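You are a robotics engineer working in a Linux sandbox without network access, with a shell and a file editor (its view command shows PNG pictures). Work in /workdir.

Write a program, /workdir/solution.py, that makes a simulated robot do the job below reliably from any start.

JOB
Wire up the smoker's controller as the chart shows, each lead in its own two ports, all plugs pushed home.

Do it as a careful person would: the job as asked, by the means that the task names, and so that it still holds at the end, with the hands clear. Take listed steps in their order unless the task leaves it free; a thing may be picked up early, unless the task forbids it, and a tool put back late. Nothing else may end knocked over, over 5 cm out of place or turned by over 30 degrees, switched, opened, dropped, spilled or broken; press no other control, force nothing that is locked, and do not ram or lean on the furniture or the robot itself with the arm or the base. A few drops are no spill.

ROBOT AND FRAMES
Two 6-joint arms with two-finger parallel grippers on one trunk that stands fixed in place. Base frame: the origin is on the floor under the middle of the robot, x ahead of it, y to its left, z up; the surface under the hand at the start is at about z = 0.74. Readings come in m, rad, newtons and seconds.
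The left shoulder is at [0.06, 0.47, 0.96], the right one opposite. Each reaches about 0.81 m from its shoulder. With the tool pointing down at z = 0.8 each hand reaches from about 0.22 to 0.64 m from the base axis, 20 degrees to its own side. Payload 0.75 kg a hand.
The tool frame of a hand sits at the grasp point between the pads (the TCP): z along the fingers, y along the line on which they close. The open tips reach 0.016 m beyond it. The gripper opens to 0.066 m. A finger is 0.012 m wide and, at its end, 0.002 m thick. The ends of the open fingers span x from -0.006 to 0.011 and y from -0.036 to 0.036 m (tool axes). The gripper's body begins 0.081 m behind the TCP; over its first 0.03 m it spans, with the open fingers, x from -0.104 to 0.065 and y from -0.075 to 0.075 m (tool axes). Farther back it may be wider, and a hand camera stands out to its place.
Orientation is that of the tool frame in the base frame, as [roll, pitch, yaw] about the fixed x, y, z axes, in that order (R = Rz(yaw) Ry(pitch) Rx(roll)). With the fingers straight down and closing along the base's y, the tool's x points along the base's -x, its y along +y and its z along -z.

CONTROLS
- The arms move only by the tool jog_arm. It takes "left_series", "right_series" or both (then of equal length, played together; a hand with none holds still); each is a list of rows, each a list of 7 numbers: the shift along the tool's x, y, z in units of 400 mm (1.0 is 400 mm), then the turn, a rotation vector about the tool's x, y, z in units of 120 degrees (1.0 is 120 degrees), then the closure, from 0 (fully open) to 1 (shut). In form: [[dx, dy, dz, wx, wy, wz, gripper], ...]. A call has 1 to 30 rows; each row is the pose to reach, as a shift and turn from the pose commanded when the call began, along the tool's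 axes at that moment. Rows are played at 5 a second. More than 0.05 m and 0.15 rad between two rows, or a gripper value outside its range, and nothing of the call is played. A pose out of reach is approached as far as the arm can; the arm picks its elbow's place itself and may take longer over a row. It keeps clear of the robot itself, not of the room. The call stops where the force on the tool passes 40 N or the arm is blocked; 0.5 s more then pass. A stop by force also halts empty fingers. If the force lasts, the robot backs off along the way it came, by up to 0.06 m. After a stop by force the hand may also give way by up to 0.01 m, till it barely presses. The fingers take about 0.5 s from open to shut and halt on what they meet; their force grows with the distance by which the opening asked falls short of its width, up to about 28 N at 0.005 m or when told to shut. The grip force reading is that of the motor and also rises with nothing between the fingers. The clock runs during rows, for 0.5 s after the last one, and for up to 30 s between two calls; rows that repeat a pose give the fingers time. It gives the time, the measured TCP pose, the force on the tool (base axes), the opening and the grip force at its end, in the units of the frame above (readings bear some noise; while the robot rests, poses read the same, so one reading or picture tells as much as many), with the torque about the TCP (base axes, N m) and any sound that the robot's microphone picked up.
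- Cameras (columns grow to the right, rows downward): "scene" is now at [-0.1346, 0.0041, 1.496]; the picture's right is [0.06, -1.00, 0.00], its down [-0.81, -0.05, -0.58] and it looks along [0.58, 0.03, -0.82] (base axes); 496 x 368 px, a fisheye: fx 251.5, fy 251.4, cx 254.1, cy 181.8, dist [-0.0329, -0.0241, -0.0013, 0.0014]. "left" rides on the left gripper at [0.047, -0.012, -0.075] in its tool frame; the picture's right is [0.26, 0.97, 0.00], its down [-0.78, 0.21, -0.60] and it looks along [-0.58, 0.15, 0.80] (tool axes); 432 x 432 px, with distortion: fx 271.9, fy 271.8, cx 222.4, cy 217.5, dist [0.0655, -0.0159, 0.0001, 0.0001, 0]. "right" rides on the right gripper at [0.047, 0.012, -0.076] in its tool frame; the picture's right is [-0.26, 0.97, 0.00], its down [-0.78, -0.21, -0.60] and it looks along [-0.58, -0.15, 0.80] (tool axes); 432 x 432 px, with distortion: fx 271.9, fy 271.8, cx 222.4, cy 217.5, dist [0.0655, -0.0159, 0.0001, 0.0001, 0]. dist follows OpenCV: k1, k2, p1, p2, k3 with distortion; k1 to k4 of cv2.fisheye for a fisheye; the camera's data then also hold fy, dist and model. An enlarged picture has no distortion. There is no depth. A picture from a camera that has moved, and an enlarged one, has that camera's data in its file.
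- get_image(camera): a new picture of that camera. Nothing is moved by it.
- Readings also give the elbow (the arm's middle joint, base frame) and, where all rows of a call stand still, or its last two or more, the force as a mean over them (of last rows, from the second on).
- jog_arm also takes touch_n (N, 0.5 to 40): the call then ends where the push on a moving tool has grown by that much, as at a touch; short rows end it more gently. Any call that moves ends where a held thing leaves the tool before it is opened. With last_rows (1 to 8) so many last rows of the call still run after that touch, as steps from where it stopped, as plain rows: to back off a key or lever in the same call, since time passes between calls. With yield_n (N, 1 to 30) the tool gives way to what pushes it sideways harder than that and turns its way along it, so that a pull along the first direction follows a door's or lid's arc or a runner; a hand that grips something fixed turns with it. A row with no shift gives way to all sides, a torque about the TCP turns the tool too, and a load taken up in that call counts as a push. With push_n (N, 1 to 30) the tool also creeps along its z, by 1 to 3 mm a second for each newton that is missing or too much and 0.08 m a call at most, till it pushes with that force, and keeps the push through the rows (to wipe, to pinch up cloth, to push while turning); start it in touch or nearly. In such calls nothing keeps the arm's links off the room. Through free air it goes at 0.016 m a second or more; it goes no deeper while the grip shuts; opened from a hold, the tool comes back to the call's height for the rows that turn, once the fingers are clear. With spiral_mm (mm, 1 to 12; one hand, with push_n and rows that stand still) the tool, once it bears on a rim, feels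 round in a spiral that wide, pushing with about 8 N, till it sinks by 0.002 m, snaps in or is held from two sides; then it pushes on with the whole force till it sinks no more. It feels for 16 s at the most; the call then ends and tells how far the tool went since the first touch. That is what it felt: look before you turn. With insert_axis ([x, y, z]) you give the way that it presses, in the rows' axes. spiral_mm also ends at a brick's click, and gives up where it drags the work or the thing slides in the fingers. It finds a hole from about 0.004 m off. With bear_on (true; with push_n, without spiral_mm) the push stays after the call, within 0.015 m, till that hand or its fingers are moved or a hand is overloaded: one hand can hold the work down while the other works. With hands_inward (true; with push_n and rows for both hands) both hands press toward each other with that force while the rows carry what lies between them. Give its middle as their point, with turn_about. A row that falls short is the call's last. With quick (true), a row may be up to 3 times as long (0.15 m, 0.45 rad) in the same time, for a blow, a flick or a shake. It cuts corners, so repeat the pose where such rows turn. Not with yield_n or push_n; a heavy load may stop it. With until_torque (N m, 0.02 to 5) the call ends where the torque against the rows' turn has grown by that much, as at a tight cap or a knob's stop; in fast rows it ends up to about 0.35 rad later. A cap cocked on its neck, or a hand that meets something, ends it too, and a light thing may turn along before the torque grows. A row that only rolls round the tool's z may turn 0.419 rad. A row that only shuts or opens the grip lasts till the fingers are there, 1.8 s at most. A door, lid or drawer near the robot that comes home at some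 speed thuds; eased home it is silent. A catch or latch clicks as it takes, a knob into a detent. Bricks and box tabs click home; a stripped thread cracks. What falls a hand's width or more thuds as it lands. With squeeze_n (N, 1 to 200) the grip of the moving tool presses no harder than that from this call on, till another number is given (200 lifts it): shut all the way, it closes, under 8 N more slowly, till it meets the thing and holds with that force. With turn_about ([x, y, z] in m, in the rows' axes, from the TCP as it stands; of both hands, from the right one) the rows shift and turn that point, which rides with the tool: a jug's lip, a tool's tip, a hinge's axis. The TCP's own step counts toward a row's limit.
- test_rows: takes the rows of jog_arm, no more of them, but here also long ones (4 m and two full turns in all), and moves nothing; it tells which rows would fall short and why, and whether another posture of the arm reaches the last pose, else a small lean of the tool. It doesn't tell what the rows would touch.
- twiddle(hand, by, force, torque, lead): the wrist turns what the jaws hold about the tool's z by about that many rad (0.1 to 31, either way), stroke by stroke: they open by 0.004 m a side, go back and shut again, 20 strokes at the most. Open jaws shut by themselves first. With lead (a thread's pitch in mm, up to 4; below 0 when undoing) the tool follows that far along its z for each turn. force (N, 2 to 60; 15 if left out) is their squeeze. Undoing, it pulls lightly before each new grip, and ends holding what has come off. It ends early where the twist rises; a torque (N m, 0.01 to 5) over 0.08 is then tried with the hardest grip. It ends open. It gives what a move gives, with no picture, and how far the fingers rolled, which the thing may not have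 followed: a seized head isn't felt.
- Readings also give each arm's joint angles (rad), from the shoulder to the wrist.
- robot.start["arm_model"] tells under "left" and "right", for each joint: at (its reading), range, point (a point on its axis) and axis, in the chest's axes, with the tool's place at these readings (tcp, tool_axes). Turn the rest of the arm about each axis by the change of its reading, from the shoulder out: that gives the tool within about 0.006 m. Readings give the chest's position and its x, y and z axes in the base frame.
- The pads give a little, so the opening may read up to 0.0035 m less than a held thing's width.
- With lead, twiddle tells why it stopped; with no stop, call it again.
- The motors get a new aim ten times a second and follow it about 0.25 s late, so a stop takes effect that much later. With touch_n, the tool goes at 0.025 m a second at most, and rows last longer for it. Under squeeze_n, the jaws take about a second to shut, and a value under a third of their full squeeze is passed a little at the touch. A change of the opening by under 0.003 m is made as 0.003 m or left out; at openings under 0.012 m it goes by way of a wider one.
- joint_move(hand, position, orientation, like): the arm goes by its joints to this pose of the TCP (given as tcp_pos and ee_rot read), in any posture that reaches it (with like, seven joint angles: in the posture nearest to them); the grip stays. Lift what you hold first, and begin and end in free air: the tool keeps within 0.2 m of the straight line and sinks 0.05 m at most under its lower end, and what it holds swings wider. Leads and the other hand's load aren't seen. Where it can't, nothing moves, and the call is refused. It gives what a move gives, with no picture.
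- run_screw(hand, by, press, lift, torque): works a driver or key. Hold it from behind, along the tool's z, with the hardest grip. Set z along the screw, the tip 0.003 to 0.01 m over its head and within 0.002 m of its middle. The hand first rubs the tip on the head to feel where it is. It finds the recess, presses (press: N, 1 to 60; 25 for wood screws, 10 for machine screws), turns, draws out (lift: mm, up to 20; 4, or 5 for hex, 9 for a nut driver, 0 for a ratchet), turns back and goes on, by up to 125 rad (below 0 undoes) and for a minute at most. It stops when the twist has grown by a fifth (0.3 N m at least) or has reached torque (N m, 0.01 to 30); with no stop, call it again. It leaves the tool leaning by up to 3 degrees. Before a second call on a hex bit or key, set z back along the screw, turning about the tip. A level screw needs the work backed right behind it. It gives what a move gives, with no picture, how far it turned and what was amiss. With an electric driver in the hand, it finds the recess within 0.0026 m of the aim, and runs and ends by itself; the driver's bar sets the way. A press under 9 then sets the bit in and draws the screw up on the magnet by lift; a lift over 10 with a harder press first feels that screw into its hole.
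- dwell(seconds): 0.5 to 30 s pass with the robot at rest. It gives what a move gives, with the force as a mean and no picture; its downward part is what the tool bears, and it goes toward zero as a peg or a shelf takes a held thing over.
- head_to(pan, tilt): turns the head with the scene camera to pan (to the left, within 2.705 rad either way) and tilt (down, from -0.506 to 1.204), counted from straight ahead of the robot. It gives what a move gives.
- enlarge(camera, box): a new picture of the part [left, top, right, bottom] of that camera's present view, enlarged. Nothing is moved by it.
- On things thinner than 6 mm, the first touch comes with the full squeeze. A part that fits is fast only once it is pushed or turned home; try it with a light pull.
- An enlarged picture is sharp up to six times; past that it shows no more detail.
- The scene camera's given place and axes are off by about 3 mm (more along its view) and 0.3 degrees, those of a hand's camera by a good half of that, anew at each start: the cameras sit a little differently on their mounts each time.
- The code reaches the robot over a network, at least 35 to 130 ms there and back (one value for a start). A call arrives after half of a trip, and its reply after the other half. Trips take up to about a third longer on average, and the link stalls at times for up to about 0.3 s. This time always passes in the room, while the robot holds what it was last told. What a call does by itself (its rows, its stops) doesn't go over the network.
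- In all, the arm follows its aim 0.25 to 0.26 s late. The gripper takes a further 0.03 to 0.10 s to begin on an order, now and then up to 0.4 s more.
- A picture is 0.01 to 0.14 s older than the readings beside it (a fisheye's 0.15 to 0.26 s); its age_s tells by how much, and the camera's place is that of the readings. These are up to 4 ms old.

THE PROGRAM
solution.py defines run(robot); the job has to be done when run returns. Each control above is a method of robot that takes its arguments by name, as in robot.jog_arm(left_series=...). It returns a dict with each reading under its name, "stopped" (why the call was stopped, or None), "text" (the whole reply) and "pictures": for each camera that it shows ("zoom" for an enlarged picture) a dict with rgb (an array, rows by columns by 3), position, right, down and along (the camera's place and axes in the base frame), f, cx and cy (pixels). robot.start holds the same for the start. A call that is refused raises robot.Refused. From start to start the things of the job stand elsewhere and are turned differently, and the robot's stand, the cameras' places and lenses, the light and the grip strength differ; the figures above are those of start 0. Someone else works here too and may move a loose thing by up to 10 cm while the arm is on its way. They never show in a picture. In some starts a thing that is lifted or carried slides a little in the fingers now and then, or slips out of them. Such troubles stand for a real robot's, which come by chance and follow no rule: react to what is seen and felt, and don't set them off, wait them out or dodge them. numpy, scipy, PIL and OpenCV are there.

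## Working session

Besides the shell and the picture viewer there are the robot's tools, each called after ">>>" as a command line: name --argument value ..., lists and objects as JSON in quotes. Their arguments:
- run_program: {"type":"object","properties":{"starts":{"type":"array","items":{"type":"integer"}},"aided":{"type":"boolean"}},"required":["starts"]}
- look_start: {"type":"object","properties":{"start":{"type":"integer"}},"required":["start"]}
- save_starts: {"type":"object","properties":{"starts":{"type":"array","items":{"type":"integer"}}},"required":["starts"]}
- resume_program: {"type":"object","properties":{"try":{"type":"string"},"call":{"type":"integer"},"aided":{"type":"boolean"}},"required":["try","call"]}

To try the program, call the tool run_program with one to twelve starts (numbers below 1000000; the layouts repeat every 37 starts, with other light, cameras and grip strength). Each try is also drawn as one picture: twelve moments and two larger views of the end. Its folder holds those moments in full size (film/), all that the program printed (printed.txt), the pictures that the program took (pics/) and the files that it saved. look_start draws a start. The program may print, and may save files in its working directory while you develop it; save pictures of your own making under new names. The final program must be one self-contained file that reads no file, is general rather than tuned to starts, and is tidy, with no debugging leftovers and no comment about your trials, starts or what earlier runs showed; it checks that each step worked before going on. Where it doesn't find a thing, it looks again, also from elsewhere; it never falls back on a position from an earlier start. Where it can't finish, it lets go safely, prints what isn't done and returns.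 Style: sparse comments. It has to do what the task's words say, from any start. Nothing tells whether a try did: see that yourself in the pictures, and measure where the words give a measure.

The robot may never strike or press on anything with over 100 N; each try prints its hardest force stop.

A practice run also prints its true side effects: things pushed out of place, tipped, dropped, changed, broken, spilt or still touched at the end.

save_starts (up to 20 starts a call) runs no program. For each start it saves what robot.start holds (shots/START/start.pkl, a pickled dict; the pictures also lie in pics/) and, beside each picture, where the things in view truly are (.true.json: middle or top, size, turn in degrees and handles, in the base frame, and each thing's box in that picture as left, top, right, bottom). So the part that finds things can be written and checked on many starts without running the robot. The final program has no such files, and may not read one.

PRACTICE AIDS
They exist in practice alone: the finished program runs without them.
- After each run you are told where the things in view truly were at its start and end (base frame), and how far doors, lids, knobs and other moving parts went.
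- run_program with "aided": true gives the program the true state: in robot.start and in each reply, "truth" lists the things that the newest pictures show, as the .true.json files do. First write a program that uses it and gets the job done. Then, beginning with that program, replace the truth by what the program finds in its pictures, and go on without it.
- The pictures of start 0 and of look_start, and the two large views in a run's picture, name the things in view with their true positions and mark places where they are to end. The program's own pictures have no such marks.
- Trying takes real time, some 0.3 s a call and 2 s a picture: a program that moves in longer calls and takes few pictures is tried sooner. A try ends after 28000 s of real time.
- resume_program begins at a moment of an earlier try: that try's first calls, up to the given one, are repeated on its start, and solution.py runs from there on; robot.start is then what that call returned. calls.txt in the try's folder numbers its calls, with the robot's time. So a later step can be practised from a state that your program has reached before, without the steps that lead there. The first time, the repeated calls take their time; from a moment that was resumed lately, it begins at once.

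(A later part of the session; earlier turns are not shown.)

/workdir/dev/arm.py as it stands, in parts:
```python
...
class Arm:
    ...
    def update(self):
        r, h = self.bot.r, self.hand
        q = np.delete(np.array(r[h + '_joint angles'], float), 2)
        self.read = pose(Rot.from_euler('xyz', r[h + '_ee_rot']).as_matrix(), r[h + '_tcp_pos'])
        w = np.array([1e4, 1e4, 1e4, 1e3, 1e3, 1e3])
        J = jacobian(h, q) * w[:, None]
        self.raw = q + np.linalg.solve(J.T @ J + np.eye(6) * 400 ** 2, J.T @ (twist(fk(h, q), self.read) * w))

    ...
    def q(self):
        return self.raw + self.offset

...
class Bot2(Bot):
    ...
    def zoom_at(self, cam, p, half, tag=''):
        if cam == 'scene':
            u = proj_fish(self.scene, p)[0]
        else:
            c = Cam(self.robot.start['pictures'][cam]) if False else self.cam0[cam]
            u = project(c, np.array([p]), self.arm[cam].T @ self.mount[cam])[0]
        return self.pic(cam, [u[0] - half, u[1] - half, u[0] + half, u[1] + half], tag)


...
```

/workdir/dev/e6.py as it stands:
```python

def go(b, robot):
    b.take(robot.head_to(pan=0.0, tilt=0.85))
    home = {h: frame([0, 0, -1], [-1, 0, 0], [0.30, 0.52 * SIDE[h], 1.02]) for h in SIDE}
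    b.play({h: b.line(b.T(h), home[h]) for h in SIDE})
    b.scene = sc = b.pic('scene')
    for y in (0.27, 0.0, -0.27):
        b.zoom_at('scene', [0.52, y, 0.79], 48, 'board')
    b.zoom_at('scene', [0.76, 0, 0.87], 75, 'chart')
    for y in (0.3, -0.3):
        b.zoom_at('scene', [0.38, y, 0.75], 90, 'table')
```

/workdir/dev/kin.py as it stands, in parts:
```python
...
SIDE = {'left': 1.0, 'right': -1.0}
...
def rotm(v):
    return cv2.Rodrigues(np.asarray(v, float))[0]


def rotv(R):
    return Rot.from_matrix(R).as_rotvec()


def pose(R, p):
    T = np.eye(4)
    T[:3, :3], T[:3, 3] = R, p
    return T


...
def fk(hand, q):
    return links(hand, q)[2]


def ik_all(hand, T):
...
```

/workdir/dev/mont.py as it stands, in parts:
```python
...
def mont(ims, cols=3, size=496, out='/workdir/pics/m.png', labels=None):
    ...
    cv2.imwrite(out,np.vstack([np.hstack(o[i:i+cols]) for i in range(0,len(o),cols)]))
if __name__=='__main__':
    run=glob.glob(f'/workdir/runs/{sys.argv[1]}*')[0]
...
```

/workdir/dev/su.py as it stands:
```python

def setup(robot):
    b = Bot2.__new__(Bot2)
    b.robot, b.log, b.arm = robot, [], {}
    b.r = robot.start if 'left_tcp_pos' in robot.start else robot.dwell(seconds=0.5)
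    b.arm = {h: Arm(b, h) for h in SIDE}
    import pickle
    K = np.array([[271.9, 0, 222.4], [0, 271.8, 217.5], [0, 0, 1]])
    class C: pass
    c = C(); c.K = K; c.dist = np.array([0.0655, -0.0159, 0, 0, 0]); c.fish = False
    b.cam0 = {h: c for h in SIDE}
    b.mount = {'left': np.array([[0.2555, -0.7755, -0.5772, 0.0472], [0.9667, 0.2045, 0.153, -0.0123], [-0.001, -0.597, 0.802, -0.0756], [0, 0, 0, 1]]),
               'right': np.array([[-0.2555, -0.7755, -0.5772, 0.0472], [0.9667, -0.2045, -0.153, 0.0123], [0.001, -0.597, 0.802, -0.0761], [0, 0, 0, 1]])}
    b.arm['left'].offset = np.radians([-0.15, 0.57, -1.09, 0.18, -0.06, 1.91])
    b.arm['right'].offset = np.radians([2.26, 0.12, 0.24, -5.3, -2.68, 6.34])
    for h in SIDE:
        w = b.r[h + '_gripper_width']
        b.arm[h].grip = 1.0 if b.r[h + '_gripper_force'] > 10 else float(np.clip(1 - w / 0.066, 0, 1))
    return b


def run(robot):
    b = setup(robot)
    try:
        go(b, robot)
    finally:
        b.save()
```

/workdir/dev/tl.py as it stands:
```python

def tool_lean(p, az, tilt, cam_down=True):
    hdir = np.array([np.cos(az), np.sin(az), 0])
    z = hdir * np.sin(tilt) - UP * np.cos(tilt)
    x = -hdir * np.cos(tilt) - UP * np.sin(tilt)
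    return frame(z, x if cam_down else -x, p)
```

>>> run_program --starts '[0,1,2,3,4,5,6,7,8,9,10,11]'

```text
start 0: the program crashed; ended at 1 s after 1 calls; force stops 0; side effects: none; picture: runs/010_start0/film.png
truly, at the start (base frame, m): red lead middle [0.466, 0.259, 0.748]; red plug middle [0.433, 0.097, 0.747], turned 165.0 degrees; orange lead middle [0.439, -0.231, 0.743]; orange plug middle [0.442, -0.065, 0.747], turned 9.0 degrees; orange plug middle [0.435, -0.396, 0.747], turned 2.0 degrees; purple lead middle [0.316, 0.189, 0.743]; purple plug middle [0.335, 0.354, 0.747], turned 3.0 degrees; purple plug middle [0.296, 0.025, 0.747], turned -4.0 degrees; yellow lead middle [0.413, 0.101, 0.743]; yellow plug middle [0.432, 0.268, 0.747], turned 3.0 degrees; yellow plug middle [0.395, -0.066, 0.747], turned -3.0 degrees; green lead middle [0.316, -0.326, 0.745]; green plug middle [0.294, -0.158, 0.747], turned 5.0 degrees; green plug middle [0.33, -0.495, 0.747], turned -177.0 degrees; blue lead middle [0.321, -0.226, 0.75]; blue plug middle [0.327, -0.059, 0.747], turned -4.0 degrees
truly, at the end (base frame, m): red lead middle [0.466, 0.259, 0.748]; red plug middle [0.433, 0.097, 0.747], turned 165.0 degrees; orange lead middle [0.439, -0.231, 0.743]; orange plug middle [0.442, -0.065, 0.747], turned 9.0 degrees; orange plug middle [0.435, -0.396, 0.747], turned 2.0 degrees; purple lead middle [0.316, 0.189, 0.743]; purple plug middle [0.335, 0.354, 0.747], turned 3.0 degrees; purple plug middle [0.296, 0.025, 0.747], turned -4.0 degrees; yellow lead middle [0.413, 0.101, 0.743]; yellow plug middle [0.432, 0.268, 0.747], turned 3.0 degrees; yellow plug middle [0.395, -0.066, 0.747], turned -3.0 degrees; green lead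 middle [0.316, -0.326, 0.745]; green plug middle [0.294, -0.158, 0.747], turned 5.0 degrees; green plug middle [0.33, -0.495, 0.747], turned -177.0 degrees; blue lead middle [0.321, -0.226, 0.75]; blue plug middle [0.327, -0.059, 0.747], turned -4.0 degrees
Traceback (most recent call last):
  File "solution.py", line 375, in run
    go(b, robot)
    ~~^^^^^^^^^^
  File "solution.py", line 382, in go
    b.play({h: b.line(b.T(h), home[h]) for h in SIDE})
    ~~~~~~^^^^^^^^^^^^^^^^^^^^^^^^^^^^^^^^^^^^^^^^^^^^
  File "solution.py", line 139, in play
    args[h + '_series'] = [[*map(float, D[:3, 3] / 0.4), *map(float, rotv(D[:3, :3]) / 2.0944), float(self.grip[h])] for D in rel]
                                                                                                      ^^^^^^^^^
AttributeError: 'Bot2' object has no attribute 'grip'

start 1: the program crashed; ended at 1 s after 1 calls; force stops 0; side effects: none; picture: runs/010_start1/film.png
truly, at the start (base frame, m): red lead middle [0.454, 0.293, 0.743]; red plug middle [0.472, 0.459, 0.747], turned 1.0 degrees; red plug middle [0.466, 0.128, 0.747], turned 2.0 degrees; orange lead middle [0.413, -0.256, 0.743]; orange plug middle [0.441, -0.093, 0.747], turned 1.0 degrees; orange plug middle [0.378, -0.417, 0.747], turned -2.0 degrees; purple lead middle [0.333, 0.245, 0.743]; purple plug middle [0.352, 0.41, 0.747], turned 3.0 degrees; purple plug middle [0.314, 0.081, 0.747], turned -3.0 degrees; yellow lead middle [0.369, 0.176, 0.743]; yellow plug middle [0.409, 0.339, 0.747], turned -4.0 degrees; yellow plug middle [0.328, 0.013, 0.747], turned -11.0 degrees; green lead middle [0.3, -0.257, 0.743]; green plug middle [0.284, -0.09, 0.747], turned 9.0 degrees; green plug middle [0.315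, -0.425, 0.747], turned 12.0 degrees; blue lead middle [0.42, -0.226, 0.744]
truly, at the end (base frame, m): red lead middle [0.454, 0.293, 0.743]; red plug middle [0.472, 0.459, 0.747], turned 1.0 degrees; red plug middle [0.466, 0.128, 0.747], turned 2.0 degrees; orange lead middle [0.413, -0.256, 0.743]; orange plug middle [0.441, -0.093, 0.747], turned 1.0 degrees; orange plug middle [0.378, -0.417, 0.747], turned -2.0 degrees; purple lead middle [0.333, 0.245, 0.743]; purple plug middle [0.352, 0.41, 0.747], turned 3.0 degrees; purple plug middle [0.314, 0.081, 0.747], turned -3.0 degrees; yellow lead middle [0.369, 0.176, 0.743]; yellow plug middle [0.409, 0.339, 0.747], turned -4.0 degrees; yellow plug middle [0.328, 0.013, 0.747], turned -11.0 degrees; green lead middle [0.3, -0.257, 0.743]; green plug middle [0.284, -0.09, 0.747], turned 9.0 degrees; green plug middle [0.315, -0.425, 0.747], turned 12.0 degrees; blue lead middle [0.42, -0.226, 0.744]
Traceback (most recent call last):
  File "solution.py", line 375, in run
    go(b, robot)
    ~~^^^^^^^^^^
  File "solution.py", line 382, in go
    b.play({h: b.line(b.T(h), home[h]) for h in SIDE})
    ~~~~~~^^^^^^^^^^^^^^^^^^^^^^^^^^^^^^^^^^^^^^^^^^^^
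  File "solution.py", line 139, in play
    args[h + '_series'] = [[*map(float, D[:3, 3] / 0.4), *map(float, rotv(D[:3, :3]) / 2.0944), float(self.grip[h])] for D in rel]
                                                                                                      ^^^^^^^^^
AttributeError: 'Bot2' object has no attribute 'grip'

start 2: the program crashed; ended at 1 s after 1 calls; force stops 0; side effects: none; picture: runs/010_start2/film.png
truly, at the start (base frame, m): red lead middle [0.355, 0.235, 0.743]; red plug middle [0.355, 0.401, 0.747], turned 4.0 degrees; red plug middle [0.355, 0.069, 0.747], turned 6.0 degrees; orange lead middle [0.458, -0.281, 0.744]; orange plug middle [0.411, -0.122, 0.748], turned -150.0 degrees; purple lead middle [0.414, 0.349, 0.743]; purple plug middle [0.401, 0.514, 0.747], turned 14.0 degrees; purple plug middle [0.426, 0.184, 0.747], turned 8.0 degrees; yellow lead middle [0.456, 0.254, 0.743]; yellow plug middle [0.449, 0.422, 0.747], turned 0.0 degrees; yellow plug middle [0.438, 0.086, 0.747], turned 0.0 degrees; green lead middle [0.298, -0.167, 0.743]; green plug middle [0.314, -0.334, 0.747], turned 12.0 degrees; blue lead middle [0.404, -0.213, 0.743]; blue plug middle [0.449, -0.054, 0.747], turned -11.0 degrees; blue plug middle [0.359, -0.373, 0.747], turned -3.0 degrees
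truly, at the end (base frame, m): red lead middle [0.355, 0.235, 0.743]; red plug middle [0.355, 0.401, 0.747], turned 4.0 degrees; red plug middle [0.355, 0.069, 0.747], turned 6.0 degrees; orange lead middle [0.458, -0.281, 0.744]; orange plug middle [0.411, -0.122, 0.748], turned -150.0 degrees; purple lead middle [0.414, 0.349, 0.743]; purple plug middle [0.401, 0.514, 0.747], turned 14.0 degrees; purple plug middle [0.426, 0.184, 0.747], turned 8.0 degrees; yellow lead middle [0.456, 0.254, 0.743]; yellow plug middle [0.449, 0.422, 0.747], turned 0.0 degrees; yellow plug middle [0.438, 0.086, 0.747], turned 0.0 degrees; green lead middle [0.298, -0.167, 0.743]; green plug middle [0.314, -0.334, 0.747], turned 12.0 degrees; blue lead middle [0.404, -0.213, 0.743]; blue plug middle [0.449, -0.054, 0.747], turned -11.0 degrees; blue plug middle [0.359, -0.373, 0.747], turned -3.0 degrees
Traceback (most recent call last):
  File "solution.py", line 375, in run
    go(b, robot)
    ~~^^^^^^^^^^
  File "solution.py", line 382, in go
    b.play({h: b.line(b.T(h), home[h]) for h in SIDE})
    ~~~~~~^^^^^^^^^^^^^^^^^^^^^^^^^^^^^^^^^^^^^^^^^^^^
  File "solution.py", line 139, in play
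    args[h + '_series'] = [[*map(float, D[:3, 3] / 0.4), *map(float, rotv(D[:3, :3]) / 2.0944), float(self.grip[h])] for D in rel]
                                                                                                      ^^^^^^^^^
AttributeError: 'Bot2' object has no attribute 'grip'

start 3: the program crashed; ended at 1 s after 1 calls; force stops 0; side effects: none; picture: runs/010_start3/film.png
truly, at the start (base frame, m): red lead middle [0.352, 0.2, 0.743]; red plug middle [0.345, 0.366, 0.747], turned 6.0 degrees; red plug middle [0.358, 0.034, 0.747], turned 9.0 degrees; orange lead middle [0.429, -0.185, 0.743]; orange plug middle [0.449, -0.02, 0.748], turned -177.0 degrees; orange plug middle [0.409, -0.349, 0.747], turned -6.0 degrees; purple lead middle [0.425, 0.069, 0.743]; purple plug middle [0.396, 0.232, 0.747], turned -170.0 degrees; purple plug middle [0.459, -0.093, 0.747], turned 17.0 degrees; yellow lead middle [0.445, 0.229, 0.743]; yellow plug middle [0.435, 0.396, 0.747], turned 13.0 degrees; yellow plug middle [0.456, 0.061, 0.747], turned 7.0 degrees; green lead middle [0.28, -0.237, 0.743]; green plug middle [0.296, -0.405, 0.747], turned 13.0 degrees; blue lead middle [0.374, -0.307, 0.743]; blue plug middle [0.322, -0.149, 0.747], turned 20.0 degrees
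truly, at the end (base frame, m): red lead middle [0.352, 0.2, 0.743]; red plug middle [0.345, 0.366, 0.747], turned 6.0 degrees; red plug middle [0.358, 0.034, 0.747], turned 9.0 degrees; orange lead middle [0.429, -0.185, 0.743]; orange plug middle [0.449, -0.02, 0.748], turned -177.0 degrees; orange plug middle [0.409, -0.349, 0.747], turned -6.0 degrees; purple lead middle [0.425, 0.069, 0.743]; purple plug middle [0.396, 0.232, 0.747], turned -170.0 degrees; purple plug middle [0.459, -0.093, 0.747], turned 17.0 degrees; yellow lead middle [0.445, 0.229, 0.743]; yellow plug middle [0.435, 0.396, 0.747], turned 13.0 degrees; yellow plug middle [0.456, 0.061, 0.747], turned 7.0 degrees; green lead middle [0.28, -0.237, 0.743]; green plug middle [0.296, -0.405, 0.747], turned 13.0 degrees; blue lead middle [0.374, -0.307, 0.743]; blue plug middle [0.322, -0.149, 0.747], turned 20.0 degrees
Traceback (most recent call last):
  File "solution.py", line 375, in run
    go(b, robot)
    ~~^^^^^^^^^^
  File "solution.py", line 382, in go
    b.play({h: b.line(b.T(h), home[h]) for h in SIDE})
    ~~~~~~^^^^^^^^^^^^^^^^^^^^^^^^^^^^^^^^^^^^^^^^^^^^
  File "solution.py", line 139, in play
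    args[h + '_series'] = [[*map(float, D[:3, 3] / 0.4), *map(float, rotv(D[:3, :3]) / 2.0944), float(self.grip[h])] for D in rel]
                                                                                                      ^^^^^^^^^
AttributeError: 'Bot2' object has no attribute 'grip'

start 4: the program crashed; ended at 1 s after 1 calls; force stops 0; side effects: none; picture: runs/010_start4/film.png
truly, at the start (base frame, m): red lead middle [0.429, 0.305, 0.749]; red plug middle [0.391, 0.467, 0.747], turned -164.0 degrees; red plug middle [0.465, 0.142, 0.747], turned 10.0 degrees; orange lead middle [0.449, -0.272, 0.743]; orange plug middle [0.393, -0.116, 0.748], turned -149.0 degrees; purple lead middle [0.324, 0.233, 0.743]; purple plug middle [0.304, 0.397, 0.747], turned 6.0 degrees; purple plug middle [0.38, 0.082, 0.747], turned 31.0 degrees; yellow lead middle [0.379, 0.24, 0.744]; yellow plug middle [0.302, 0.09, 0.748], turned 162.0 degrees; green lead middle [0.397, -0.174, 0.743]; green plug middle [0.4, -0.006, 0.747], turned 4.0 degrees; green plug middle [0.393, -0.342, 0.747], turned 6.0 degrees; blue lead middle [0.3, -0.229, 0.743]; blue plug middle [0.317, -0.064, 0.747], turned -4.0 degrees; blue plug middle [0.282, -0.393, 0.747], turned 149.0 degrees
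truly, at the end (base frame, m): red lead middle [0.429, 0.305, 0.749]; red plug middle [0.391, 0.467, 0.747], turned -164.0 degrees; red plug middle [0.465, 0.142, 0.747], turned 10.0 degrees; orange lead middle [0.449, -0.272, 0.743]; orange plug middle [0.393, -0.116, 0.748], turned -149.0 degrees; purple lead middle [0.324, 0.233, 0.743]; purple plug middle [0.304, 0.397, 0.747], turned 6.0 degrees; purple plug middle [0.38, 0.082, 0.747], turned 31.0 degrees; yellow lead middle [0.379, 0.24, 0.744]; yellow plug middle [0.302, 0.09, 0.748], turned 162.0 degrees; green lead middle [0.397, -0.174, 0.743]; green plug middle [0.4, -0.006, 0.747], turned 4.0 degrees; green plug middle [0.393, -0.342, 0.747], turned 6.0 degrees; blue lead middle [0.3, -0.229, 0.743]; blue plug middle [0.317, -0.064, 0.747], turned -4.0 degrees; blue plug middle [0.282, -0.393, 0.747], turned 149.0 degrees
Traceback (most recent call last):
  File "solution.py", line 375, in run
    go(b, robot)
    ~~^^^^^^^^^^
  File "solution.py", line 382, in go
    b.play({h: b.line(b.T(h), home[h]) for h in SIDE})
    ~~~~~~^^^^^^^^^^^^^^^^^^^^^^^^^^^^^^^^^^^^^^^^^^^^
  File "solution.py", line 139, in play
    args[h + '_series'] = [[*map(float, D[:3, 3] / 0.4), *map(float, rotv(D[:3, :3]) / 2.0944), float(self.grip[h])] for D in rel]
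                                                                                                      ^^^^^^^^^
AttributeError: 'Bot2' object has no attribute 'grip'

start 5: the program crashed; ended at 1 s after 1 calls; force stops 0; side effects: none; picture: runs/010_start5/film.png
truly, at the start (base frame, m): red lead middle [0.361, 0.234, 0.743]; red plug middle [0.342, 0.399, 0.747], turned 11.0 degrees; red plug middle [0.38, 0.07, 0.747], turned 13.0 degrees; orange lead middle [0.456, -0.303, 0.743]; orange plug middle [0.43, -0.137, 0.747], turned 16.0 degrees; purple lead middle [0.279, 0.161, 0.743]; purple plug middle [0.288, 0.327, 0.747], turned 7.0 degrees; yellow lead middle [0.429, 0.132, 0.743]; yellow plug middle [0.398, 0.297, 0.747], turned 21.0 degrees; yellow plug middle [0.461, -0.033, 0.747], turned 14.0 degrees; green lead middle [0.273, -0.311, 0.743]; green plug middle [0.286, -0.479, 0.747], turned 12.0 degrees; blue lead middle [0.374, -0.176, 0.743]; blue plug middle [0.408, -0.014, 0.747], turned -10.0 degrees; blue plug middle [0.338, -0.338, 0.747], turned 143.0 degrees
truly, at the end (base frame, m): red lead middle [0.361, 0.234, 0.743]; red plug middle [0.342, 0.399, 0.747], turned 11.0 degrees; red plug middle [0.38, 0.07, 0.747], turned 13.0 degrees; orange lead middle [0.456, -0.303, 0.743]; orange plug middle [0.43, -0.137, 0.747], turned 16.0 degrees; purple lead middle [0.279, 0.161, 0.743]; purple plug middle [0.288, 0.327, 0.747], turned 7.0 degrees; yellow lead middle [0.429, 0.132, 0.743]; yellow plug middle [0.398, 0.297, 0.747], turned 21.0 degrees; yellow plug middle [0.461, -0.033, 0.747], turned 14.0 degrees; green lead middle [0.273, -0.311, 0.743]; green plug middle [0.258, -0.144, 0.747], turned 9.0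 degrees; green plug middle [0.286, -0.479, 0.747], turned 12.0 degrees; blue lead middle [0.374, -0.176, 0.743]; blue plug middle [0.408, -0.014, 0.747], turned -10.0 degrees; blue plug middle [0.338, -0.338, 0.747], turned 143.0 degrees
Traceback (most recent call last):
  File "solution.py", line 375, in run
    go(b, robot)
    ~~^^^^^^^^^^
  File "solution.py", line 382, in go
    b.play({h: b.line(b.T(h), home[h]) for h in SIDE})
    ~~~~~~^^^^^^^^^^^^^^^^^^^^^^^^^^^^^^^^^^^^^^^^^^^^
  File "solution.py", line 139, in play
    args[h + '_series'] = [[*map(float, D[:3, 3] / 0.4), *map(float, rotv(D[:3, :3]) / 2.0944), float(self.grip[h])] for D in rel]
                                                                                                      ^^^^^^^^^
AttributeError: 'Bot2' object has no attribute 'grip'

start 6: the program crashed; ended at 1 s after 1 calls; force stops 0; side effects: none; picture: runs/010_start6/film.png
truly, at the start (base frame, m): red lead middle [0.291, 0.158, 0.743]; red plug middle [0.284, 0.324, 0.747], turned 7.0 degrees; red plug middle [0.297, -0.007, 0.747], turned 10.0 degrees; orange lead middle [0.374, -0.225, 0.743]; orange plug middle [0.403, -0.062, 0.747], turned 0.0 degrees; orange plug middle [0.345, -0.388, 0.747], turned -7.0 degrees; purple lead middle [0.324, 0.248, 0.743]; purple plug middle [0.264, 0.403, 0.747], turned 31.0 degrees; purple plug middle [0.384, 0.094, 0.747], turned 25.0 degrees; yellow lead middle [0.36, 0.084, 0.743]; yellow plug middle [0.371, 0.252, 0.747], turned 1.0 degrees; yellow plug middle [0.352, -0.083, 0.747], turned -1.0 degrees; green lead middle [0.231, -0.198, 0.743]; green plug middle [0.242, -0.366, 0.747], turned 11.0 degrees; blue lead middle [0.278, -0.304, 0.743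]; blue plug middle [0.292, -0.139, 0.747], turned -3.0 degrees
truly, at the end (base frame, m): red lead middle [0.291, 0.158, 0.743]; red plug middle [0.297, -0.007, 0.747], turned 10.0 degrees; orange lead middle [0.374, -0.225, 0.743]; orange plug middle [0.403, -0.062, 0.747], turned 0.0 degrees; orange plug middle [0.345, -0.388, 0.747], turned -7.0 degrees; purple lead middle [0.324, 0.248, 0.743]; purple plug middle [0.264, 0.403, 0.747], turned 31.0 degrees; purple plug middle [0.384, 0.094, 0.747], turned 25.0 degrees; yellow lead middle [0.36, 0.084, 0.743]; yellow plug middle [0.371, 0.252, 0.747], turned 1.0 degrees; yellow plug middle [0.352, -0.083, 0.747], turned -1.0 degrees; green lead middle [0.231, -0.198, 0.743]; green plug middle [0.242, -0.366, 0.747], turned 11.0 degrees; blue lead middle [0.278, -0.304, 0.743]; blue plug middle [0.292, -0.139, 0.747], turned -3.0 degrees; blue plug middle [0.262, -0.469, 0.747], turned 159.0 degrees
Traceback (most recent call last):
  File "solution.py", line 375, in run
    go(b, robot)
    ~~^^^^^^^^^^
  File "solution.py", line 382, in go
    b.play({h: b.line(b.T(h), home[h]) for h in SIDE})
    ~~~~~~^^^^^^^^^^^^^^^^^^^^^^^^^^^^^^^^^^^^^^^^^^^^
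  File "solution.py", line 139, in play
    args[h + '_series'] = [[*map(float, D[:3, 3] / 0.4), *map(float, rotv(D[:3, :3]) / 2.0944), float(self.grip[h])] for D in rel]
                                                                                                      ^^^^^^^^^
AttributeError: 'Bot2' object has no attribute 'grip'

start 7: the program crashed; ended at 1 s after 1 calls; force stops 0; side effects: none; picture: runs/010_start7/film.png
truly, at the start (base frame, m): red lead middle [0.375, 0.205, 0.743]; red plug middle [0.368, 0.37, 0.747], turned 6.0 degrees; red plug middle [0.38, 0.039, 0.747], turned 9.0 degrees; orange lead middle [0.387, -0.323, 0.743]; orange plug middle [0.358, -0.156, 0.747], turned 13.0 degrees; orange plug middle [0.421, -0.486, 0.747], turned -174.0 degrees; purple lead middle [0.26, 0.216, 0.743]; purple plug middle [0.259, 0.382, 0.747], turned 10.0 degrees; purple plug middle [0.262, 0.05, 0.747], turned 4.0 degrees; yellow lead middle [0.309, 0.129, 0.743]; yellow plug middle [0.329, 0.296, 0.747], turned 3.0 degrees; yellow plug middle [0.288, -0.037, 0.747], turned -4.0 degrees; green lead middle [0.225, -0.363, 0.743]; green plug middle [0.24, -0.531, 0.747], turned 12.0 degrees; blue lead middle [0.26, -0.201, 0.743]; blue plug middle [0.225, -0.039, 0.747], turned 14.0 degrees
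truly, at the end (base frame, m): red lead middle [0.375, 0.205, 0.743]; red plug middle [0.368, 0.37, 0.747], turned 6.0 degrees; red plug middle [0.38, 0.039, 0.747], turned 9.0 degrees; orange lead middle [0.387, -0.323, 0.743]; orange plug middle [0.358, -0.156, 0.747], turned 13.0 degrees; orange plug middle [0.421, -0.486, 0.747], turned -174.0 degrees; purple lead middle [0.26, 0.216, 0.743]; purple plug middle [0.262, 0.05, 0.747], turned 4.0 degrees; yellow lead middle [0.309, 0.129, 0.743]; yellow plug middle [0.329, 0.296, 0.747], turned 3.0 degrees; yellow plug middle [0.288, -0.037, 0.747], turned -4.0 degrees; green lead middle [0.225, -0.363, 0.743]; green plug middle [0.24, -0.531, 0.747], turned 12.0 degrees; blue lead middle [0.26, -0.201, 0.743]; blue plug middle [0.225, -0.039, 0.747], turned 14.0 degrees; wiring chart middle [0.75, -0.13, 0.873], turned -84.0 degrees
Traceback (most recent call last):
  File "solution.py", line 375, in run
    go(b, robot)
    ~~^^^^^^^^^^
  File "solution.py", line 382, in go
    b.play({h: b.line(b.T(h), home[h]) for h in SIDE})
    ~~~~~~^^^^^^^^^^^^^^^^^^^^^^^^^^^^^^^^^^^^^^^^^^^^
  File "solution.py", line 139, in play
    args[h + '_series'] = [[*map(float, D[:3, 3] / 0.4), *map(float, rotv(D[:3, :3]) / 2.0944), float(self.grip[h])] for D in rel]
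                                                                                                      ^^^^^^^^^
AttributeError: 'Bot2' object has no attribute 'grip'

start 8: the program crashed; ended at 1 s after 1 calls; force stops 0; side effects: none; picture: runs/010_start8/film.png
truly, at the start (base frame, m): red lead middle [0.348, 0.24, 0.744]; red plug middle [0.31, 0.402, 0.747], turned -179.0 degrees; red plug middle [0.411, 0.086, 0.747], turned 23.0 degrees; orange lead middle [0.358, -0.118, 0.743]; orange plug middle [0.313, 0.041, 0.747], turned 25.0 degrees; orange plug middle [0.402, -0.278, 0.747], turned 19.0 degrees; purple lead middle [0.242, 0.256, 0.743]; purple plug middle [0.226, 0.421, 0.747], turned 16.0 degrees; purple plug middle [0.259, 0.092, 0.747], turned 9.0 degrees; yellow lead middle [0.365, 0.225, 0.743]; yellow plug middle [0.379, 0.391, 0.747], turned 1.0 degrees; yellow plug middle [0.352, 0.059, 0.747], turned 1.0 degrees; green lead middle [0.242, -0.173, 0.743]; green plug middle [0.214, -0.339, 0.747], turned -2.0 degrees; blue lead middle [0.348, -0.294, 0.743]; blue plug middle [0.303, -0.134, 0.747], turned 18.0 degrees
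truly, at the end (base frame, m): red lead middle [0.348, 0.24, 0.744]; red plug middle [0.31, 0.402, 0.747], turned -179.0 degrees; red plug middle [0.411, 0.086, 0.747], turned 23.0 degrees; orange lead middle [0.358, -0.118, 0.743]; orange plug middle [0.313, 0.041, 0.747], turned 25.0 degrees; orange plug middle [0.402, -0.278, 0.747], turned 19.0 degrees; purple lead middle [0.242, 0.256, 0.743]; purple plug middle [0.226, 0.421, 0.747], turned 16.0 degrees; yellow lead middle [0.365, 0.225, 0.743]; yellow plug middle [0.379, 0.391, 0.747], turned 1.0 degrees; yellow plug middle [0.352, 0.059, 0.747], turned 1.0 degrees; green lead middle [0.242, -0.173, 0.743]; green plug middle [0.214, -0.339, 0.747], turned -2.0 degrees; blue lead middle [0.348, -0.294, 0.743]; blue plug middle [0.303, -0.134, 0.747], turned 18.0 degrees; blue plug middle [0.391, -0.454, 0.747], turned 170.0 degrees
Traceback (most recent call last):
  File "solution.py", line 375, in run
    go(b, robot)
    ~~^^^^^^^^^^
  File "solution.py", line 382, in go
    b.play({h: b.line(b.T(h), home[h]) for h in SIDE})
    ~~~~~~^^^^^^^^^^^^^^^^^^^^^^^^^^^^^^^^^^^^^^^^^^^^
  File "solution.py", line 139, in play
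    args[h + '_series'] = [[*map(float, D[:3, 3] / 0.4), *map(float, rotv(D[:3, :3]) / 2.0944), float(self.grip[h])] for D in rel]
                                                                                                      ^^^^^^^^^
AttributeError: 'Bot2' object has no attribute 'grip'

start 9: the program crashed; ended at 1 s after 1 calls; force stops 0; side effects: none; picture: runs/010_start9/film.png
truly, at the start (base frame, m): red lead middle [0.354, 0.153, 0.743]; red plug middle [0.373, 0.318, 0.747], turned -3.0 degrees; red plug middle [0.334, -0.011, 0.747], turned 0.0 degrees; orange lead middle [0.448, -0.258, 0.744]; orange plug middle [0.466, -0.092, 0.747], turned 0.0 degrees; orange plug middle [0.456, -0.423, 0.747], turned 157.0 degrees; purple lead middle [0.304, 0.211, 0.743]; purple plug middle [0.336, 0.373, 0.747], turned -1.0 degrees; yellow lead middle [0.42, 0.231, 0.743]; yellow plug middle [0.427, 0.399, 0.747], turned 8.0 degrees; yellow plug middle [0.413, 0.063, 0.747], turned 1.0 degrees; green lead middle [0.298, -0.262, 0.743]; green plug middle [0.292, -0.094, 0.747], turned 6.0 degrees; green plug middle [0.302, -0.43, 0.747], turned 9.0 degrees; blue lead middle [0.444, -0.344, 0.743]; blue plug middle [0.459, -0.179, 0.747], turned -3.0 degrees
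truly, at the end (base frame, m): red lead middle [0.354, 0.153, 0.743]; red plug middle [0.373, 0.318, 0.747], turned -3.0 degrees; red plug middle [0.334, -0.011, 0.747], turned 0.0 degrees; orange lead middle [0.448, -0.258, 0.744]; orange plug middle [0.466, -0.092, 0.747], turned 0.0 degrees; orange plug middle [0.456, -0.423, 0.747], turned 157.0 degrees; purple lead middle [0.304, 0.211, 0.743]; purple plug middle [0.336, 0.373, 0.747], turned -1.0 degrees; yellow lead middle [0.42, 0.231, 0.743]; yellow plug middle [0.427, 0.399, 0.747], turned 8.0 degrees; yellow plug middle [0.413, 0.063, 0.747], turned 1.0 degrees; green lead middle [0.298, -0.262, 0.743]; green plug middle [0.292, -0.094, 0.747], turned 6.0 degrees; green plug middle [0.302, -0.43, 0.747], turned 9.0 degrees; blue lead middle [0.444, -0.344, 0.743]; blue plug middle [0.459, -0.179, 0.747], turned -3.0 degrees
Traceback (most recent call last):
  File "solution.py", line 375, in run
    go(b, robot)
    ~~^^^^^^^^^^
  File "solution.py", line 382, in go
    b.play({h: b.line(b.T(h), home[h]) for h in SIDE})
    ~~~~~~^^^^^^^^^^^^^^^^^^^^^^^^^^^^^^^^^^^^^^^^^^^^
  File "solution.py", line 139, in play
    args[h + '_series'] = [[*map(float, D[:3, 3] / 0.4), *map(float, rotv(D[:3, :3]) / 2.0944), float(self.grip[h])] for D in rel]
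                                                                                                      ^^^^^^^^^
AttributeError: 'Bot2' object has no attribute 'grip'

start 10: the program crashed; ended at 1 s after 1 calls; force stops 0; side effects: none; picture: runs/010_start10/film.png
truly, at the start (base frame, m): red lead middle [0.415, 0.211, 0.743]; red plug middle [0.459, 0.371, 0.747], turned -9.0 degrees; red plug middle [0.37, 0.052, 0.747], turned -12.0 degrees; orange lead middle [0.412, -0.271, 0.743]; orange plug middle [0.423, -0.106, 0.747], turned 6.0 degrees; orange plug middle [0.401, -0.436, 0.747], turned -1.0 degrees; purple lead middle [0.332, 0.19, 0.743]; purple plug middle [0.378, 0.349, 0.747], turned -5.0 degrees; purple plug middle [0.287, 0.031, 0.747], turned -12.0 degrees; yellow lead middle [0.365, 0.15, 0.75]; yellow plug middle [0.333, 0.315, 0.747], turned -179.0 degrees; yellow plug middle [0.391, -0.016, 0.747], turned 11.0 degrees; green lead middle [0.296, -0.309, 0.744]; green plug middle [0.31, -0.148, 0.747], turned 4.0 degrees; green plug middle [0.27, -0.471, 0.747], turned 178.0 degrees; blue lead middle [0.325, -0.204, 0.744]
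truly, at the end (base frame, m): red lead middle [0.415, 0.211, 0.743]; red plug middle [0.459, 0.371, 0.747], turned -9.0 degrees; red plug middle [0.37, 0.052, 0.747], turned -12.0 degrees; orange lead middle [0.412, -0.271, 0.743]; orange plug middle [0.423, -0.106, 0.747], turned 6.0 degrees; orange plug middle [0.401, -0.436, 0.747], turned -1.0 degrees; purple lead middle [0.332, 0.19, 0.743]; purple plug middle [0.378, 0.349, 0.747], turned -5.0 degrees; purple plug middle [0.287, 0.031, 0.747], turned -12.0 degrees; yellow lead middle [0.365, 0.15, 0.75]; yellow plug middle [0.333, 0.315, 0.747], turned -179.0 degrees; yellow plug middle [0.391, -0.016, 0.747], turned 11.0 degrees; green lead middle [0.296, -0.309, 0.744]; green plug middle [0.31, -0.148, 0.747], turned 4.0 degrees; green plug middle [0.27, -0.471, 0.747], turned 178.0 degrees; blue lead middle [0.325, -0.204, 0.744]
Traceback (most recent call last):
  File "solution.py", line 375, in run
    go(b, robot)
    ~~^^^^^^^^^^
  File "solution.py", line 382, in go
    b.play({h: b.line(b.T(h), home[h]) for h in SIDE})
    ~~~~~~^^^^^^^^^^^^^^^^^^^^^^^^^^^^^^^^^^^^^^^^^^^^
  File "solution.py", line 139, in play
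    args[h + '_series'] = [[*map(float, D[:3, 3] / 0.4), *map(float, rotv(D[:3, :3]) / 2.0944), float(self.grip[h])] for D in rel]
                                                                                                      ^^^^^^^^^
AttributeError: 'Bot2' object has no attribute 'grip'

start 11: the program crashed; ended at 1 s after 1 calls; force stops 0; side effects: none; picture: runs/010_start11/film.png
truly, at the start (base frame, m): red lead middle [0.422, 0.119, 0.744]; red plug middle [0.417, 0.284, 0.747], turned 2.0 degrees; red plug middle [0.426, -0.047, 0.748], turned -163.0 degrees; orange lead middle [0.492, -0.284, 0.743]; orange plug middle [0.419, -0.431, 0.747], turned 129.0 degrees; purple lead middle [0.337, 0.138, 0.743]; purple plug middle [0.326, 0.303, 0.747], turned 14.0 degrees; purple plug middle [0.348, -0.028, 0.747], turned 7.0 degrees; yellow lead middle [0.443, 0.027, 0.743]; yellow plug middle [0.495, 0.186, 0.747], turned -11.0 degrees; yellow plug middle [0.39, -0.132, 0.747], turned -14.0 degrees; green lead middle [0.337, -0.313, 0.743]; green plug middle [0.324, -0.146, 0.747], turned 8.0 degrees; green plug middle [0.348, -0.481, 0.747], turned 11.0 degrees; blue lead middle [0.5, -0.383, 0.745]; blue plug middle [0.48, -0.22, 0.748], turned 3.0 degrees
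truly, at the end (base frame, m): red lead middle [0.422, 0.119, 0.744]; red plug middle [0.417, 0.284, 0.747], turned 2.0 degrees; red plug middle [0.426, -0.047, 0.748], turned -163.0 degrees; orange lead middle [0.492, -0.284, 0.743]; orange plug middle [0.419, -0.431, 0.747], turned 129.0 degrees; purple lead middle [0.337, 0.138, 0.743]; purple plug middle [0.326, 0.303, 0.747], turned 14.0 degrees; purple plug middle [0.348, -0.028, 0.747], turned 7.0 degrees; yellow lead middle [0.443, 0.027, 0.743]; yellow plug middle [0.495, 0.186, 0.747], turned -11.0 degrees; yellow plug middle [0.39, -0.132, 0.747], turned -14.0 degrees; green lead middle [0.337, -0.313, 0.743]; green plug middle [0.324, -0.146, 0.747], turned 8.0 degrees; green plug middle [0.348, -0.481, 0.747], turned 11.0 degrees; blue lead middle [0.5, -0.383, 0.745]; blue plug middle [0.48, -0.22, 0.748], turned 3.0 degrees
Traceback (most recent call last):
  File "solution.py", line 375, in run
    go(b, robot)
    ~~^^^^^^^^^^
  File "solution.py", line 382, in go
    b.play({h: b.line(b.T(h), home[h]) for h in SIDE})
    ~~~~~~^^^^^^^^^^^^^^^^^^^^^^^^^^^^^^^^^^^^^^^^^^^^
  File "solution.py", line 139, in play
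    args[h + '_series'] = [[*map(float, D[:3, 3] / 0.4), *map(float, rotv(D[:3, :3]) / 2.0944), float(self.grip[h])] for D in rel]
                                                                                                      ^^^^^^^^^
AttributeError: 'Bot2' object has no attribute 'grip'
```

```bash
cd /workdir/dev; ls ../runs; cat > t.py <<'EOF'
import pickle,glob
from mont import mont
ims=[]
for s in range(12):
    L=pickle.load(open(f'../runs/010_start{s}/log.pkl','rb'))
    ims.append([e for e in L if e['tag']=='chart'][0]['pic']['rgb'][...,::-1])
mont(ims,4,400,labels=list(range(12)))
EOF
python3 t.py
```

```text
002_start1
003_start0
004_start0
005_start0
006_start0
006_start1
007_start0
008_start0
009_start0
010_start0
010_start1
010_start10
010_start11
010_start2
010_start3
010_start4
010_start5
010_start6
010_start7
010_start8
010_start9Traceback (most recent call last):
  File "/workdir/dev/t.py", line 6, in <module>
    ims.append([e for e in L if e['tag']=='chart'][0]['pic']['rgb'][...,::-1])
               ~~~~~~~~~~~~~~~~~~~~~~~~~~~~~~~~~~~^^^
IndexError: list index out of range
```

View /workdir/pics/m.png

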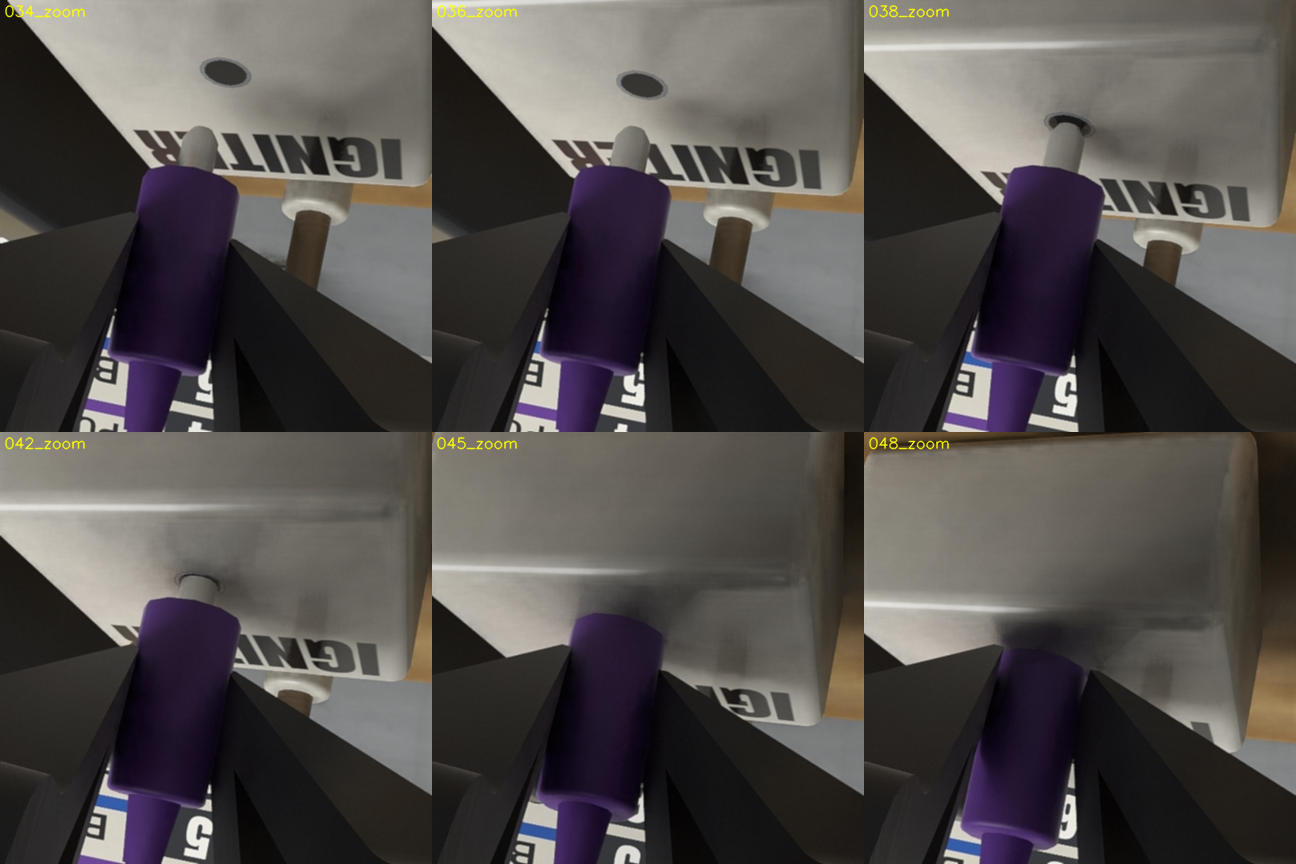

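```bash
cd /workdir/dev; sed -i "s/    b.robot, b.log, b.arm = robot, \[\], {}/    b.robot, b.log, b.arm, b.grip = robot, [], {}, {'left': 0.0, 'right': 0.0}/" su.py
cat > mock.py <<'EOF'
"""Kinematic stand-in for the robot, for smoke tests only."""
import pickle, sys, os, numpy as np
exec(open('/workdir/dev/kin.py').read())
class Refused(Exception): pass
class Mock:
    Refused=Refused
    def __init__(s, start=0):
        s.start=pickle.load(open(f'/workdir/shots/{start}/start.pkl','rb'))
        s.q={h:np.delete(np.array(s.start[h+'_joint angles']),2) for h in SIDE}; s.t=0; s.w={h:0.066 for h in SIDE}
    def reply(s):
        r={k:v for k,v in s.start.items()}; r['pictures']={}; r['time']=s.t
        for h in SIDE:
            T=fk(h,s.q[h]); r[h+'_tcp_pos']=list(T[:3,3]); r[h+'_ee_rot']=list(Rot.from_matrix(T[:3,:3]).as_euler('xyz'))
            r[h+'_joint angles']=list(np.insert(s.q[h],2,0)); r[h+'_gripper_width']=s.w[h]
        return r
    def head_to(s,**k): return s.reply()
    def dwell(s,**k): return s.reply()
    def jog_arm(s,**k):
        for h in SIDE:
            rows=k.get(h+'_series')
            if rows is None: continue
            assert 1<=len(rows)<=30
            T0=fk(h,s.q[h]); P=T0
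            for r in rows:
                T=T0@pose(rotm(np.array(r[3:6])*2.0944),np.array(r[:3])*0.4)
                if np.linalg.norm((T-P)[:3,3])>0.05 or np.linalg.norm(rotv(T[:3,:3]@P[:3,:3].T))>0.15: raise Refused('step')
                P=T; c=ik_all(h,T)
                if c: s.q[h]=min(c,key=lambda a:np.abs(a-s.q[h]).sum())
                s.w[h]=0.066*(1-r[6]); s.t+=0.2
        return s.reply()
    def get_image(s,camera): return dict(stopped=None,text='',pictures={camera:s.start['pictures'][camera]})
    def enlarge(s,camera,box): return dict(stopped=None,text='',pictures={'zoom':s.start['pictures'][camera]})
if __name__=='__main__':
    import runpy; os.chdir('/tmp'); runpy.run_path('/workdir/solution.py')['run'](Mock()); print('mock ok')
EOF
cat kin.py base.py tl.py arm.py su.py e6.py > ../solution.py; python3 mock.py
```

```text
mock ok
```

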